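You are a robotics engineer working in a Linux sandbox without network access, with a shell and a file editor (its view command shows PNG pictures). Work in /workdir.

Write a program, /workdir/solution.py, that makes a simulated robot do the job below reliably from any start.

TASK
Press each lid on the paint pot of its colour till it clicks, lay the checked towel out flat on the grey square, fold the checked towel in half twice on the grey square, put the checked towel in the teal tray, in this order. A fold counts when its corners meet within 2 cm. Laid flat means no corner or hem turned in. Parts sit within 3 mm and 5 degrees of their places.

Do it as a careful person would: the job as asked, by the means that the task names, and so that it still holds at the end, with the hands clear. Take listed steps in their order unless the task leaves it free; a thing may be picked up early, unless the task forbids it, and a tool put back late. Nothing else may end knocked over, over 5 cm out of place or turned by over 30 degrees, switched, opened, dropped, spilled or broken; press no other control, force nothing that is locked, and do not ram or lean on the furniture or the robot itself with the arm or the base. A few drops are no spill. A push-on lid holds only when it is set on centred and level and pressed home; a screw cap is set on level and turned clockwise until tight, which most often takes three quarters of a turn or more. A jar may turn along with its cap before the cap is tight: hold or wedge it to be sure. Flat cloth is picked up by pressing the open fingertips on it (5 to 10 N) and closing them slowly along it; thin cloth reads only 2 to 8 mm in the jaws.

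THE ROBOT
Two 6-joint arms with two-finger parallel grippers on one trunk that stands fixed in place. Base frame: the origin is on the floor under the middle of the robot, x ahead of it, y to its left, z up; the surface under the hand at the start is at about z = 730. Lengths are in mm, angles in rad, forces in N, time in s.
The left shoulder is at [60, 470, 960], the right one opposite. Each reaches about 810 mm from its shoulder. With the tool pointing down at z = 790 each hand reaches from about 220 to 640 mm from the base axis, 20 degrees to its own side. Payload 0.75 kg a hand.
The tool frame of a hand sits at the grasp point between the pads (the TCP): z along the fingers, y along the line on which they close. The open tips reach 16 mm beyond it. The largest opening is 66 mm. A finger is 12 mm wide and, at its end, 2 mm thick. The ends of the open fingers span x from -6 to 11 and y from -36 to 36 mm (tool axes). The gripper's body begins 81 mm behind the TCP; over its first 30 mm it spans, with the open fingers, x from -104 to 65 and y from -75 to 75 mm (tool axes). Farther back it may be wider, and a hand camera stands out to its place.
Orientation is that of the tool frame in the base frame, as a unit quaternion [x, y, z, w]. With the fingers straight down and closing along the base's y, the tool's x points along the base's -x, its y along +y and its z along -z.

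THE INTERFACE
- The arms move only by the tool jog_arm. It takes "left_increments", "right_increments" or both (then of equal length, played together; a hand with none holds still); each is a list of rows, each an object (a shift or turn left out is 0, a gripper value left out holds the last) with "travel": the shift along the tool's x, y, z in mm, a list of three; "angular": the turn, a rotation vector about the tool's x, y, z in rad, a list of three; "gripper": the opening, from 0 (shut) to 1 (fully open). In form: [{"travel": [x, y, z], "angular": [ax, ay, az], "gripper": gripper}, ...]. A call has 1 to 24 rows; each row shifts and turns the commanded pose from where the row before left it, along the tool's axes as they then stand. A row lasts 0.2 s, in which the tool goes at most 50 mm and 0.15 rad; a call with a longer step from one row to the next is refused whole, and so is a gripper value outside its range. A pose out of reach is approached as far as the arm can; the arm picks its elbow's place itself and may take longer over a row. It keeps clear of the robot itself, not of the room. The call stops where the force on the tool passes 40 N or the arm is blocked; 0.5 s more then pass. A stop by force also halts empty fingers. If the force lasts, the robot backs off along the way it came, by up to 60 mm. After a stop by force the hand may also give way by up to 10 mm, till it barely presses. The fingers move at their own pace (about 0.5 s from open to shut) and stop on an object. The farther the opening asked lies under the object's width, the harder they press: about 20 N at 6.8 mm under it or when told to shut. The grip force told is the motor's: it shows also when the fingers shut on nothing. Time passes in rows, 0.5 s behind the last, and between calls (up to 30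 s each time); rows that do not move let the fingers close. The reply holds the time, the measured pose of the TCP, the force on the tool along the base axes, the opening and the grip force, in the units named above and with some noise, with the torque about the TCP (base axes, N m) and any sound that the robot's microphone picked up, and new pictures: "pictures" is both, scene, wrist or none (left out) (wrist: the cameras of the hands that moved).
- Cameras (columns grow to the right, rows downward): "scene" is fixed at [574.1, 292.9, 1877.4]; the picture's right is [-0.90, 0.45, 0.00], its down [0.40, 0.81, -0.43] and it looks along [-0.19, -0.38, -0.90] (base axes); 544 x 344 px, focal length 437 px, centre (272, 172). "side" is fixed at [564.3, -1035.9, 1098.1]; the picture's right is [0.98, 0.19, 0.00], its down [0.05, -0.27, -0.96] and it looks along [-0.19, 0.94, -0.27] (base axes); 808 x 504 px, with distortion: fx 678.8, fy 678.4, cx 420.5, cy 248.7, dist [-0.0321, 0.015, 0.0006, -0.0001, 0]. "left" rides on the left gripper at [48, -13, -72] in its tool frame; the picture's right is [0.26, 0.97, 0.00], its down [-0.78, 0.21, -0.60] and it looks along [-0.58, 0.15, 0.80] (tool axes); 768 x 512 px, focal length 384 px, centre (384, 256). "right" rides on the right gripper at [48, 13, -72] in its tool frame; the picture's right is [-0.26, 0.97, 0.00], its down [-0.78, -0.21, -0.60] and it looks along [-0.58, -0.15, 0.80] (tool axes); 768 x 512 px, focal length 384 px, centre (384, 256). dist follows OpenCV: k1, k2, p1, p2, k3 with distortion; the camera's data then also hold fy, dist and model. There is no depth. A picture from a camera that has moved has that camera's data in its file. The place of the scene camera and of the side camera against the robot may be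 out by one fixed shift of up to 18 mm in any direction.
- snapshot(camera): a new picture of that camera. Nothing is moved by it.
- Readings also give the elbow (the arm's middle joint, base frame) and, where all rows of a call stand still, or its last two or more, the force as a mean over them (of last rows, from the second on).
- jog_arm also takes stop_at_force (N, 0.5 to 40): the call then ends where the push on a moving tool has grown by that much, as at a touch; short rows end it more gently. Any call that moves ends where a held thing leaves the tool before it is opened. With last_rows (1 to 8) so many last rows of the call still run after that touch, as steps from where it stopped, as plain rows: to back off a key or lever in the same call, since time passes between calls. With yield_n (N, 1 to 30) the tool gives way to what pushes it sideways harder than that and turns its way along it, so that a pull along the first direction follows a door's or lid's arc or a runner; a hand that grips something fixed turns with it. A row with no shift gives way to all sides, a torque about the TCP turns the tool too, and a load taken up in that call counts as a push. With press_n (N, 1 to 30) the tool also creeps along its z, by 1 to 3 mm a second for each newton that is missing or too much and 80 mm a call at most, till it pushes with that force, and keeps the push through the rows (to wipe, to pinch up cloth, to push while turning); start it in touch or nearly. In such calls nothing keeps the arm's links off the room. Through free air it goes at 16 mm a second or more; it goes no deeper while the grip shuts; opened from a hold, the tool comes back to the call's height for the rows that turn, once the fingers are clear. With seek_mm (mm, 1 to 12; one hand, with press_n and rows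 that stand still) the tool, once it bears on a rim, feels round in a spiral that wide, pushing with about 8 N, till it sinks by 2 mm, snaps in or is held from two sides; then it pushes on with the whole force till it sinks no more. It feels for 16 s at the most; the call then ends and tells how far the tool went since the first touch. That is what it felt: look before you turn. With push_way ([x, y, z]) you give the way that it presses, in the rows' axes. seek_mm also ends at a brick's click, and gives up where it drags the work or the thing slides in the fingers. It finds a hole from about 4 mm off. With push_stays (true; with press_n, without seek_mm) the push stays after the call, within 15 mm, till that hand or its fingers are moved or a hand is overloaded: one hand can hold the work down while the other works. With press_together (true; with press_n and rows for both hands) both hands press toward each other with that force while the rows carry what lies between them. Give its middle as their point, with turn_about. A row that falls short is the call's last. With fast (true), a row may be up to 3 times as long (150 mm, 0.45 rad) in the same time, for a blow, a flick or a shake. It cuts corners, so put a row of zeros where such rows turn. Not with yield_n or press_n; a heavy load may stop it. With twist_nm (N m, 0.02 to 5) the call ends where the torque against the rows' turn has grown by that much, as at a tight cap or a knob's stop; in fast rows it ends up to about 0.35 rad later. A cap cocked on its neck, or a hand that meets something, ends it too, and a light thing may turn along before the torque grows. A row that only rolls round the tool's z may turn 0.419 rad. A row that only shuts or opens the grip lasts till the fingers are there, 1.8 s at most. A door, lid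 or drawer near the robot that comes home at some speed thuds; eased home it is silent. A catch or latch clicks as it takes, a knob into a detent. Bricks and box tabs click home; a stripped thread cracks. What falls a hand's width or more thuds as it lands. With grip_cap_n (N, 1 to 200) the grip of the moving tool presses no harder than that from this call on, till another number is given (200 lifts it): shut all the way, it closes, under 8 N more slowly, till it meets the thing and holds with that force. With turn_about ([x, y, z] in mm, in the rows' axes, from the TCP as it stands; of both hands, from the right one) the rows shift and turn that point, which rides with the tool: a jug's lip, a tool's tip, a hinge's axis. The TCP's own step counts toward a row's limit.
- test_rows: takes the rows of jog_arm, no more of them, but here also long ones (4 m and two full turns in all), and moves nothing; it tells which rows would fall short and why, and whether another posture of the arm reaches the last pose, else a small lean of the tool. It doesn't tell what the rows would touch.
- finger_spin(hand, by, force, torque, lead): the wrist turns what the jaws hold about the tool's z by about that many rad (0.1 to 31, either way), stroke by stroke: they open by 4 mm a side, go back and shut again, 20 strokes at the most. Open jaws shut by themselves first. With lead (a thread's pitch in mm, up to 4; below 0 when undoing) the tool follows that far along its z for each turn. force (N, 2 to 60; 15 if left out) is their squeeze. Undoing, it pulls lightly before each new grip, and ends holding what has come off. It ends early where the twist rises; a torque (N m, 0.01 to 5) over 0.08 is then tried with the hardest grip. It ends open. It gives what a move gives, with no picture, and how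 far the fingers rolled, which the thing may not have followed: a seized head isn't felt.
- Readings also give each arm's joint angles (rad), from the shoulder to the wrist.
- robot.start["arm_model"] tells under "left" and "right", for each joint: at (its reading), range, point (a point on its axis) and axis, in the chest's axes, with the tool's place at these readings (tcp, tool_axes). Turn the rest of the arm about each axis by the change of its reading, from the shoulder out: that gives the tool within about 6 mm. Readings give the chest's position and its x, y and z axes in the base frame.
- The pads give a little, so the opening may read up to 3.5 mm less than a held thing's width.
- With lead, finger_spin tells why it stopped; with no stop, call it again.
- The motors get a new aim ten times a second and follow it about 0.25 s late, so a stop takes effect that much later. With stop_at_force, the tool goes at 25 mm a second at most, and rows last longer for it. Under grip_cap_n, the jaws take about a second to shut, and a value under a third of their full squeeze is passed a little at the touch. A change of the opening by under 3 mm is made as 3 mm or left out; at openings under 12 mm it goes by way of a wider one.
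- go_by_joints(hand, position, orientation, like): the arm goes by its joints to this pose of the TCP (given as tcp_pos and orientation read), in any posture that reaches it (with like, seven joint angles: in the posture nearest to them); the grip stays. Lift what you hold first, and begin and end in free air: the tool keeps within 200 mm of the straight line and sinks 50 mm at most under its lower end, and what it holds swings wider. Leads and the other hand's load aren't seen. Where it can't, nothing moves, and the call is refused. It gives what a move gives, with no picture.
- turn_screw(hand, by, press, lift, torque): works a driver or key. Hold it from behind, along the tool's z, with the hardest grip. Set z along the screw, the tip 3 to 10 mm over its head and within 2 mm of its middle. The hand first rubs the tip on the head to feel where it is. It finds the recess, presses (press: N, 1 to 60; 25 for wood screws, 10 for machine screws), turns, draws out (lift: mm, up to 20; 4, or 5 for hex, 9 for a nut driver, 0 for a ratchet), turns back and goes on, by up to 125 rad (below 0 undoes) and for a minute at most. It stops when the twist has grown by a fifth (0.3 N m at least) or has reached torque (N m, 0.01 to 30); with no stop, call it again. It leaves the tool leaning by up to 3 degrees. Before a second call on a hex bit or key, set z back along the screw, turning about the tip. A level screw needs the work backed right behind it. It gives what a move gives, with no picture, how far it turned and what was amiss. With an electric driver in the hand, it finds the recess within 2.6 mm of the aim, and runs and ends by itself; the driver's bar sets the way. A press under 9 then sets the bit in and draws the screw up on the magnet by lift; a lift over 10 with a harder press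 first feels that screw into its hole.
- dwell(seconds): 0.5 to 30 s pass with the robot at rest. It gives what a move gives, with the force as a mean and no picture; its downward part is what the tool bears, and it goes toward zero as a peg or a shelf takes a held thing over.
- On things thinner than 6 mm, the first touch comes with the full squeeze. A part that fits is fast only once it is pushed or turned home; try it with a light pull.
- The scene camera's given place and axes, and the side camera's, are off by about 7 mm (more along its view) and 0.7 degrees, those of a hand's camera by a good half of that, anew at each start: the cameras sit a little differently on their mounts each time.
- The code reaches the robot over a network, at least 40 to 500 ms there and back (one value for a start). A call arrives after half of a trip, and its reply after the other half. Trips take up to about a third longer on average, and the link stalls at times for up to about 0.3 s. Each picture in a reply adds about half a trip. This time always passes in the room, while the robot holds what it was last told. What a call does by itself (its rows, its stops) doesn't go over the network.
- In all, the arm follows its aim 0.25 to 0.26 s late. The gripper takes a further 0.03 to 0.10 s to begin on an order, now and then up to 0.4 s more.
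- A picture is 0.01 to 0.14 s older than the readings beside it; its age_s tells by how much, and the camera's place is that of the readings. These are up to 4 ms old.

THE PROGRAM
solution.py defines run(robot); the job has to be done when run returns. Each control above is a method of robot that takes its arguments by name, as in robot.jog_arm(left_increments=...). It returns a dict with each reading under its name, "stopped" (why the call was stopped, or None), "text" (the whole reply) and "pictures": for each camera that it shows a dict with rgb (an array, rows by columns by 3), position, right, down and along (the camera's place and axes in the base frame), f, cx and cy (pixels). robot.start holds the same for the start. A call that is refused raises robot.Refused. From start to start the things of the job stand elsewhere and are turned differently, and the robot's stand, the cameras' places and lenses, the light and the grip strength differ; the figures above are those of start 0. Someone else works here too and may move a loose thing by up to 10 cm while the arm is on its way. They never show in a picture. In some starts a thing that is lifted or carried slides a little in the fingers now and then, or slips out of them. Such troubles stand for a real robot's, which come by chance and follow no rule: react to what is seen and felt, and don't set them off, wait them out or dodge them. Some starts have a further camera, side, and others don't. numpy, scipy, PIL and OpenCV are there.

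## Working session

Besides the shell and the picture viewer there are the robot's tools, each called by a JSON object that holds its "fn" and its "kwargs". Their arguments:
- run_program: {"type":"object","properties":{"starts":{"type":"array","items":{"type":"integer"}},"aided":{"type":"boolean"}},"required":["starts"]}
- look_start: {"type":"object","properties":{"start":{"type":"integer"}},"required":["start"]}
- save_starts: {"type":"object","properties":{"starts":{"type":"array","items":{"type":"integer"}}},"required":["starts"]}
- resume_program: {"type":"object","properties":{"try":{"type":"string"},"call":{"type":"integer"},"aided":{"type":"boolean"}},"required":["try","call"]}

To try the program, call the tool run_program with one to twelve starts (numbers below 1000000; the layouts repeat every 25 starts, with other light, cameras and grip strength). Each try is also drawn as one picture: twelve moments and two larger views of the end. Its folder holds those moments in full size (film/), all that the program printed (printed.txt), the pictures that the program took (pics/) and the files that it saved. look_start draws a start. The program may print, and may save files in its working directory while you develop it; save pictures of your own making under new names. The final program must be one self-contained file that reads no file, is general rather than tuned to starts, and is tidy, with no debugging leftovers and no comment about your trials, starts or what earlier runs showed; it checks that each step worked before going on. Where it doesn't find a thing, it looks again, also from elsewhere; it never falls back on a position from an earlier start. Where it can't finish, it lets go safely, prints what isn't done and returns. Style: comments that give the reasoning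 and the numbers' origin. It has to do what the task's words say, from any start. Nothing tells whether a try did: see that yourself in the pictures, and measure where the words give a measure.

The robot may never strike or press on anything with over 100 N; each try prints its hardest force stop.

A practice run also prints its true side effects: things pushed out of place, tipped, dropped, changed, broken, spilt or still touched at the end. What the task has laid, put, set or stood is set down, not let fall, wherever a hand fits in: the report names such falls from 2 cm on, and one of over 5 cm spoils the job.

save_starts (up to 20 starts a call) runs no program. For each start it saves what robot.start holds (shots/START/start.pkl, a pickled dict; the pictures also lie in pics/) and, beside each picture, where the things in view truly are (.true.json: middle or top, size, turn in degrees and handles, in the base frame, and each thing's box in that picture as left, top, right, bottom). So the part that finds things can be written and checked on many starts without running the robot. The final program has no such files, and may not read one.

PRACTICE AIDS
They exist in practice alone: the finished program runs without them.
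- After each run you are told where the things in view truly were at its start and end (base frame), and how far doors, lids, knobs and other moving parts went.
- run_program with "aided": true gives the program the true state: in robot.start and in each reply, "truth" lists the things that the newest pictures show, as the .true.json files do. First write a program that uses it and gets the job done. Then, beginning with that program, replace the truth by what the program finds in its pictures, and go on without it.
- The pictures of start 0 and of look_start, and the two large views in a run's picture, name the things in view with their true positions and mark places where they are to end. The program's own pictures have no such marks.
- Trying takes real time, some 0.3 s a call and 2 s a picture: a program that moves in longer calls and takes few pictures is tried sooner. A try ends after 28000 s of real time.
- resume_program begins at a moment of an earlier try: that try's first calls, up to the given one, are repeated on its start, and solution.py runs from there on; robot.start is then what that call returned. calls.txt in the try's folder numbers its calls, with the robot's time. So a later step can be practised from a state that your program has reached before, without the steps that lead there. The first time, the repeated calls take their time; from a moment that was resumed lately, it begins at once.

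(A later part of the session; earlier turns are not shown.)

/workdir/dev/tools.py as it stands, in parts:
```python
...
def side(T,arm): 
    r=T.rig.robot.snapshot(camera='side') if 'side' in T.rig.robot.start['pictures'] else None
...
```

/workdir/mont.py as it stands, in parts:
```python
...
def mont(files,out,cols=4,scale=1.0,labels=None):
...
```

```bash
cd /workdir; python3 seq.py 075; cat foldsheet.py; ls runs | tail -30; tail -3 runs/074*/log.txt | cut -c1-200
```

```text
075_start100 
  t59 #27 a0.29 h0: T L7.8 ->0.29 
  t103 #50 a0.29 h0: T L2.5 T R2.8 taut409 EARS #931 [(325,T,0)] [] Th L3.4 taut328 LAYnear b10 f30 ->0.39 
  t232 #125 a0.37 h0: C L2.5 T R2.2 taut437 EARS #1711 [(312,C,0)] [] Ch L2.5 taut328 LAYnear b10 f30 ->0.4 
  t365 #204 a0.4 h0: C L2.5 T R4.5 taut335 EARS #2451 [(327,T,0)] [(135,1)] C L0.0 C L0.0 C L2.2 [STOP the arm was blocked (hand] #2740 [] [(99,1)] ->0.39 
  t492 #283 a0.38 h0: C L2.8 T R14.0 taut434 EARS #3261 [(349,C,0),(350,T,0)] [(190,1)] C L2.5 #3420 [(336,C,0),(338,T,0)] [] Ch L2.5 taut317 LAYnear b10 f30 ->0.8 
  t638 #373 a0.82 h1: Ch L2.2 Th R0.0 Th R3.1 taut324 LAYnear b10 f30 ->0.85 UNFINISHED time cap step3 [231,226,385,391,477,422]
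075_start102 
  t54 #23 a0.26 h0: T L5.2 ->0.35 
  t95 #45 a0.35 h0: T L2.5 T R3.2 taut382 EARS #901 [(311,T,0)] [] Th L3.5 taut305 LAYnear b20 f30 ->0.38 
  t235 #123 a0.37 h0: C L2.8 T R2.5 taut432 EARS #1651 [(329,C,0)] [] Ch L2.5 taut326 LAYnear b20 f30 ->0.5 
  t371 #199 a0.5 h0: C L2.5 T R4.5 taut315 EARS #2391 [(373,C,0)] [] Ch L2.5 taut388 LAYnear b20 f30 ->0.48 
  t506 #276 a0.46 h0: C L2.2 C R2.5 taut445 EARS #3191 [(355,C,1)] [(186,0)] Ch L2.5 taut348 LAYnear b10 f30 ->0.82 
  t641 #353 a0.82 h1: Ch L2.5 Ch R2.5 taut358 LAYfar b10 f30 ->0.94 
  t719 #397 a0.95 h1: Ch L2.2 Ch R2.2 taut350 LAYnear b20 f30 ->0.84 UNFINISHED time cap step3 [217,224,393,383,460,432]
075_start103 
  t51 #23 a0.23 h0: C L4.1 ->0.33 
  t92 #46 a0.33 h0: T L2.3 C R2.7 taut447 EARS #891 [(328,C,1)] [] Ch L2.3 taut336 LAYnear b10 f30 ->0.98 
  t222 #124 a0.99 h2: DRAG ->0.98 
  t243 #137 FOLD L2.3 R2.2 step1 [29,6,394,392,391,395] L2.3 step2 [30,30,41,33,11,56] [STOP the force on the tool pas] R12.2 step3 [31,31,41,33,11,58] 
  t365 #212 a0.27 h0: C L4.9 ->0.22 
  t403 #234 a0.21 h0: T L3.4 ->0.43 
  t451 #260 a0.43 h0: C L2.7 T R2.9 taut438 EARS #3021 [(323,C,1)] [] Ch L2.5 taut327 LAYnear b20 f30 ->0.89 
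  t582 #337 a0.89 h1: NEAR ->0.92 
  t604 #350 a0.92 h1: NEAR ->0.93 
  t625 #363 a0.92 h1: Ch L2.5 Ch R2.3 taut330 LAYfar b10 f0 ->0.9 
  t698 #404 a0.9 h1: Ch L2.5 Ch R2.5 taut342 LAYnear b20 f30 ->0.98 UNFINISHED time cap step3 [262,269,383,388,480,455]
075_start105 
  t69 #27 a0.27 h0: T L4.6 ->0.32 
  t118 #49 a0.3 h0: T L3.2 T R2.9 taut435 EARS #931 [(333,C,0)] [(184,0)] Ch L2.4 taut326 LAYnear b20 f30 ->0.66 
  t276 #127 a0.66 h0: C L2.7 ->0.47 
  t327 #152 a0.48 h0: C L2.9 T R2.8 taut436 EARS #1971 [(316,C,1)] [(223,0)] Ch L2.4 taut309 LAYnear b20 f30 ->0.76 
  t484 #231 a0.77 h1: Ch L2.5 Ch R2.2 taut350 LAYfar b10 f30 ->0.98 
  t572 #274 a0.98 h2: PULL 9/-4 ->0.99 
  t617 #294 FOLD L2.2 R2.2 step1 [9,12,394,392,400,386] L2.9 step2 [144,11,41,190,49,184] 
  t715 #344 a0.29 h0: T L9.9 ->0.17 UNFINISHED time cap step3 [67,71,63,32,37,98]
075_start107 
  t54 #23 a0.24 h0: T L5.5 ->0.34 
  t93 #43 a0.36 h0: T L2.6 T R2.6 taut431 EARS #841 [(321,C,1)] [] Ch L2.3 taut321 LAYnear b20 f30 ->0.85 
  t228 #120 a0.84 h1: Ch L2.6 Ch R2.6 taut330 LAYfar b10 f30 ->0.81 [STOP the arm was blocked; the ] 
  t309 #163 a0.82 h0: C L0.0 C L2.6 C R2.6 taut438 EARS ->0.48 UNFINISHED the towel is not to be seen step3 [190,271,276,333,146,347]
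075_start108 
  t53 #23 a0.33 h0: T L5.8 ->0.3 
  t92 #45 a0.29 h0: T L2.4 C R2.4 taut393 EARS #901 [(299,C,1)] [] Ch L2.4 taut339 LAYnear b20 f30 ->0.39 
  t233 #124 a0.37 h0: C L2.7 ->0.42 
  t281 #149 a0.42 h0: C L2.7 T R3.4 taut420 EARS #1911 [(304,C,0)] [] Ch L2.4 taut301 LAYnear b10 f30 ->0.86 
  t413 #223 a0.85 h1: Ch L2.4 Ch R2.4 taut344 LAYfar b10 f10 ->0.91 
  t490 #266 a0.9 h1: Ch L2.4 Ch R2.4 taut338 LAYnear b20 f30 ->0.95 
  t562 #308 a0.96 h2: PULL 18/-5 ->0.99 
  t601 #328 a0.99 h2: DRAG ->0.98 
  t629 #343 FOLD L2.4 R2.7 step1 [9,22,396,394,403,387] L3.4 step2 [23,23,22,20,21,5] 
  t716 #393 a0.26 h0: T L2.4 ->0.24 UNFINISHED time cap step3 [132,232,66,118,196,138]
075_start112 
  t63 #27 a0.28 h0: T L4.3 ->0.3 
  t100 #49 a0.29 h0: T L2.5 T R3.1 taut380 EARS #901 [(420,C,0)] [] Ch L2.5 taut427 LAYnear b20 f0 ->0.37 
  t235 #130 a0.35 h0: C L2.5 C R2.5 taut447 EARS #1741 [(323,C,0)] [] Ch L2.8 taut340 LAYnear b10 f0 ->0.48 
  t370 #208 a0.49 h0: C L2.8 ->0.34 
  t416 #233 a0.35 h0: T L2.5 C R2.8 taut411 EARS #2751 [(426,C,0)] [] Ch L2.5 taut446 LAYnear b10 f0 ->0.45 
  t552 #317 a0.43 h0: C L0.0 C L2.8 C R2.5 taut425 EARS #3671 [(328,C,0)] [] Ch L2.5 taut323 LAYnear b20 f0 ->0.37 
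  t696 #399 a0.36 h0: T L2.8 ->0.36 UNFINISHED time cap step3 [100,59,369,232,331,269]
075_start114 UNFINISHED the left hand's camera does not make out the squa step3 [69,166,103,246,262,84]
075_start117 
  t58 #23 a0.32 h0: T L8.7 ->0.34 
  t101 #45 a0.32 h0: C L3.3 ->0.34 
  t150 #70 a0.33 h0: C L3.0 ->0.42 
  t208 #97 a0.41 h0: C L2.7 T R2.4 taut452 EARS #1391 [(354,C,0)] [] Ch L2.4 taut360 LAYnear b10 f30 ->0.46 
  t357 #176 a0.46 h0: C L2.7 ->0.27 
  t405 #201 a0.27 h0: T L4.2 ->0.35 
  t455 #226 a0.35 h0: C L0.0 T L4.2 ->0.36 
  t519 #257 a0.39 h0: C L4.5 T R5.4 taut376 EARS #2981 [] [] ->0.45 
  t617 #309 a0.47 h0: C L2.4 T R3.3 taut438 EARS #3501 [(324,C,0)] [(174,1)] C L2.4 #3660 [(321,C,0)] [] Ch L2.7 taut329 LAYnear b10 f30 ->0.82 UNFINISHED time cap step3 [272,240,280,378,469,344]
075_start119 
  t55 #25 a0.29 h0: T L3.0 ->0.33 
  t92 #47 a0.32 h0: C L3.0 ->0.41 
  t139 #72 a0.41 h0: C L3.0 C R2.7 taut445 EARS #1141 [(329,C,0)] [(225,1)] C L0.0 C L2.7 #1380 [(328,C,0)] [] Ch L2.7 taut328 LAYnear b10 f0 ->0.67 
  t309 #173 a0.67 h0: C L2.7 C R2.3 taut443 EARS #2161 [] [] ->0.57 
  t402 #229 a0.57 h1: NEAR ->0.6 
  t425 #242 a0.61 h1: Th L2.7 Ch R2.3 taut346 LAYnear b20 f0 ->0.76 
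  t500 #285 a0.76 h2: NEAR ->0.75 
  t526 #300 a0.76 h2: Ch L2.7 Ch R2.7 taut341 LAYfar b10 f0 ->0.78 
  t600 #342 a0.78 h2: PULL 53/24 ->0.81 
  t634 #362 a0.82 h2: PULL 42/21 ->0.93 
  t668 #382 a0.94 h2: PULL 23/-4 ->0.94 
  t707 #404 a0.93 h2: PULL 19/7 ->0.99 
  t740 #424 FOLD 
  t761 #436 FOLD L2.3 R2.3 step1 [11,10,393,398,398,393] L4.2 step2 [8,9,2,10,11,7] R8.4 step3 [7,14,9,19,24,7] ALLDONE 901.2 step3 [7,14,9,19,24,7]
075_start123 
  t53 #23 a0.25 h0: T L3.8 ->0.29 
  t90 #45 a0.28 h0: T L2.7 C R2.5 taut442 EARS #881 [(332,C,0)] [(193,0)] Ch L2.3 taut340 LAYnear b10 f0 ->0.45 
  t227 #123 a0.44 h0: C L2.5 ->0.37 
  t272 #148 a0.38 h0: C L2.5 C R2.9 taut453 EARS #1901 [(321,C,1)] [(219,1)] Ch L2.1 taut328 LAYnear b20 f0 ->0.89 
  t404 #225 a0.91 h1: NEAR ->0.8 
  t427 #238 a0.81 h1: Ch L2.5 Ch R2.7 taut337 LAYfar b20 f0 ->0.72 
  t503 #280 a0.69 h0: C L2.5 C R0.0 C R2.1 taut440 EARS #3321 [(324,C,0)] [] Ch L2.3 taut327 LAYnear b10 f0 ->0.41 
  t648 #366 a0.4 h0: T L2.9 ->0.48 
  t695 #388 a0.49 h0: C L2.5 C R2.3 taut436 EARS #4321 [(323,T,0)] [] Th L1.9 taut326 LAYnear b10 f0 ->0.41 UNFINISHED time cap step3 [208,172,244,367,254,432]
075_start124 
  t72 #31 a0.22 h0: T L0.0 T L0.0 T L3.6 ->0.34 
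  t161 #69 a0.33 h0: C L0.0 T L2.1 ->0.38 
  t228 #102 a0.38 h0: C L2.3 ->0.36 
  t267 #121 a0.35 h0: C L4.4 ->0.31 
  t314 #146 a0.32 h0: T L3.4 C R2.1 taut397 EARS #1901 [(366,C,1)] [] Ch L2.3 taut350 LAYnear b20 f30 ->0.91 
  t465 #226 a0.92 h1: Ch L2.3 Ch R2.6 taut340 LAYfar b20 f0 ->0.79 
  t541 #268 a0.8 h0: C L2.6 C R2.9 taut443 EARS #3101 [(330,C,0)] [] Ch L2.6 taut323 LAYnear b10 f30 ->0.53 
  t680 #342 a0.53 h0: C L2.6 ->0.39 UNFINISHED time cap step3 [67,99,363,200,266,298]
import sys,glob,re
from mont import mont
fs=[];ls=[]
for d in sorted(glob.glob(f'/workdir/runs/{sys.argv[1]}_start*')):
    n=0; want=None
    for l in open(d+'/log.txt'):
        w=l.split()
        if not w: continue
        if w[0]=='OUTLINE':
            n=int(w[1])
            if want: fs.append(f'{d}/o{n:03d}.png'); ls.append(d[-3:]+f' #{n} '+want); want=None
        if w[0]=='HALFWAY' and len(sys.argv)>4: fs.append(f'{d}/o{n:03d}.png'); ls.append(d[-3:]+f' #{n} flat')
        if w[0]=='PAIRS': want=l[10:].strip().replace(', ',',')
mont(fs,'/workdir/tmp/m.png',int(sys.argv[2]),float(sys.argv[3]),ls)
070_start2
070_start23
070_start24
070_start7
070_start8
071_start3
072_start3
073_start3
074_start0
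074_start1
074_start12
074_start17
074_start19
074_start2
074_start23
074_start24
074_start7
074_start8
075_start100
075_start102
075_start103
075_start105
075_start107
075_start108
075_start112
075_start114
075_start117
075_start119
075_start123
075_start124tail: option used in invalid context -- 3
```

```bash
cd /workdir; cat hemsheet.py; python3 hemsheet.py 075 100,102,103,105,107,108,117,119,123,124 0.6 7 0.42
```

```text
import sys,glob,re,cv2
from mont import mont
run=sys.argv[1]; starts=sys.argv[2].split(','); lo=float(sys.argv[3]); cols=int(sys.argv[4]); sc=float(sys.argv[5])
fs=[];ls=[]
for s in starts:
    d=f'runs/{run}_start{s}'; last=None
    for l in open(d+'/log.txt'):
        if l.startswith('OUTLINE'): last=int(l.split()[1])
        if l.startswith('HEMS') and float(l.split()[1])>=lo:
            fs.append(f'{d}/o{last:03d}.png'); ls.append(f's{s} #{last} {l.split()[1]}')
mont(fs,'tmp/m.png',cols,sc,ls); print(len(fs))
30
```

View /workdir/tmp/m.png

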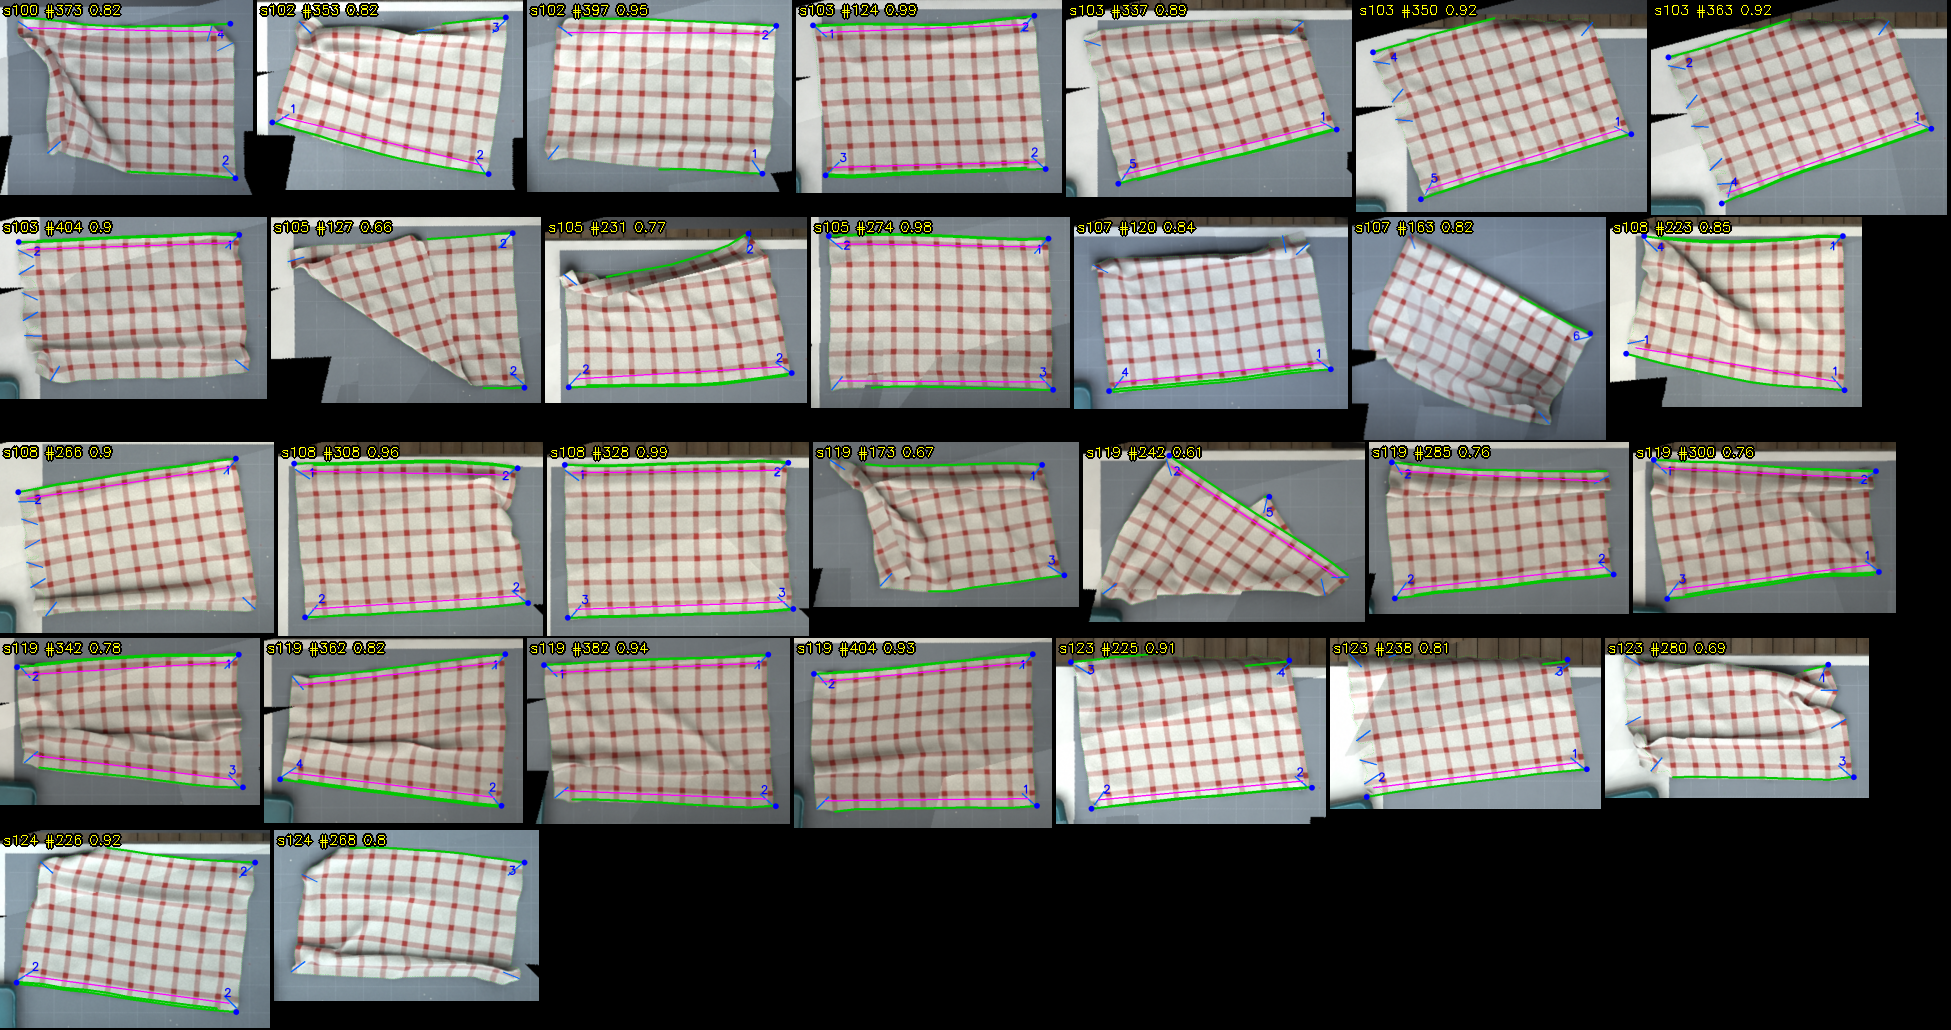

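```bash
cd /workdir; python3 -c "
from mont import mont
import glob
fs=[f for s in (0,3,8) for f in sorted(glob.glob(f'shots/{s}/pics/*scene.png')+glob.glob(f'shots/{s}/pics/*side.png'))]
print(fs); mont(fs,'tmp/m.png',2,1.2,fs)"; grep -h "short\|bench\|itself" runs/07[45]*/log.txt | cut -c1-330 | head -20; cat shots/0/pics/000_scene.true.json | head -80 | tr -d '\n ' | cut -c1-1500
```

```text
['shots/0/pics/000_scene.png', 'shots/0/pics/000_side.png', 'shots/3/pics/000_scene.png', 'shots/3/pics/000_side.png', 'shots/8/pics/000_scene.png', 'shots/8/pics/000_side.png']
#84 run/let_go l t=178/428 [201.5 409.1 831.3] roll -0.1 lean 0 F [ 1 -1  2] w 1.7 14.0  left hand out of reach, approached as far as the arm can: row 7 (row 7: the arm would meet the robot's body; short by 20.0 mm and 0.0 rad)
#96 show_ears/smooth_down/press r t=195/518 [538.7  -5.2 739.1] roll 0.6 lean 40 F [1 4 4] w 2.0 14.8  right hand out of reach, approached as far as the arm can: row 3 (row 3: joint 2 at its end (1 is at the shoulder); short by 0.0 mm and 0.0 rad)
#291 lay_by_hem/smooth_down/press r t=568/1505 [533.   -8.2 737.9] roll -0.3 lean 34 F [-8 -4  9] w 50.0 0.6  right hand out of reach, approached as far as the arm can: row 5 (row 5: joint 2 at its end (1 is at the shoulder); short by 3.0 mm and 0.0 rad)
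#386 take/pinch/touch r t=662/2330 [254.9 -24.6 746.2] roll -0.1 lean 0 F [1 1 2] w 49.6 0.1  right hand out of reach, approached as far as the arm can: row 1 (row 1: the arm would meet the robot's body; short by 6.0 mm and 0.0 rad)
#387 pinch/touch/press r t=663/2333 [254.7 -24.8 745.9] roll -0.1 lean 0 F [2 1 1] w 49.6 0.0  right hand out of reach, approached as far as the arm can: row 1 (row 1: the arm would meet the robot's body; short by 0.0 mm and 0.0 rad)
#388 take/pinch/press r t=665/2339 [254.5 -24.8 744.8] roll -0.1 lean 0 F [1 0 1] w 0.0 0.1  right hand out of reach, approached as far as the arm can: row 2 (row 2: the arm would meet the robot's body; short by 0.0 mm and 0.0 rad)
#265 lay_by_hem/smooth_down/press r t=554/1775 [525.4 -43.9 733. ] roll -1.6 lean 17 F [-9 -5  4] w 49.8 0.1  right hand out of reach, approached as far as the arm can: row 9 (row 9: joint 2 at its end (1 is at the shoulder); short by 6.0 mm and 0.0 rad)
#211 run/let_go l t=394/1227 [202.  455.  847.3] roll 0.3 lean 0 F [-1  0  3] w 2.3 16.7  left hand out of reach, approached as far as the arm can: row 6 (row 6: the arm would meet the robot's body; short by 11.0 mm and 0.0 rad)
#257 lay_by_hem/smooth_down/press r t=474/1778 [529.8 -21.  736.7] roll -0.8 lean 31 F [-6 -3  8] w 50.0 0.1  right hand out of reach, approached as far as the arm can: row 4 (row 4: joint 2 at its end (1 is at the shoulder); short by 2.0 mm and 0.0 rad)
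#363 take_ear/let_go/grip l t=721/2483 [569.2 165.8 765.5] roll -2.7 lean 4 F [-6  3  0] w 49.8 0.1  left hand out of reach, approached as far as the arm can: row 1 (row 1: the arm can't take that pose from this posture; short by 0.0 mm and 0.052 rad)
{"time_s":0.0,"things":[{"name":"four-potpaintset","centre":[411.0,-517.0,750.0],"size":[44.0,216.0,41.0],"yaw":-90.0,"tilt":0,"foot_top_z":[730.0,771.0],"box":[168,78,238,117]},{"name":"bluepaintlid","centre":[272.0,-402.0,735.0],"size":[34.0,34.0,11.0],"yaw":-98.0,"tilt":0,"foot_top_z":[730.0,741.0],"box":[254,104,265,115]},{"name":"yellowpaintlid","centre":[425.0,-298.0,735.0],"size":[34.0,34.0,11.0],"yaw":15.0,"tilt":0,"foot_top_z":[730.0,741.0],"box":[222,150,231,162]},{"name":"purplepaintlid","centre":[397.0,-446.0,735.0],"size":[34.0,34.0,11.0],"yaw":-85.0,"tilt":0,"foot_top_z":[730.0,741.0],"box":[211,108,222,119]},{"name":"orangepaintlid","centre":[451.0,-447.0,735.0],"size":[34.0,34.0,11.0],"yaw":83.0,"tilt":0,"foot_top_z":[730.0,741.0],"box":[194,114,206,126]},{"name":"checkedtowel","centre":[320.0,-221.0,747.0],"corners":[[378.0,-360.0,736.0],[428.0,-328.0,731.0],[232.0,-80.0,749.0],[232.0,-80.0,749.0]],"top_z":788.0,"own_corners":[[232.0,-80.0,749.0],[248.0,-161.0,731.0],[428.0,-328.0,731.0],[377.0,-182.0,746.0]],"lies_open":0.28,"box":[223,132,322,190]},{"name":"greysquare","top":[430.0,195.0,730.0],"size":[560.0,500.0],"yaw":-90.0},{"name":"toweltray","top":[572.0,-260.0,734.0],"size":[274.0,209.0],"yaw":-90.0},{"name":"tealtray","centre":[572.0,-260.0,742.0],"size":[280.0,215.0,25.0],"yaw":-90.0,"tilt":0,"foot_top_z":[730.0,755.0],"box":[141,132,238,242]}]}
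```

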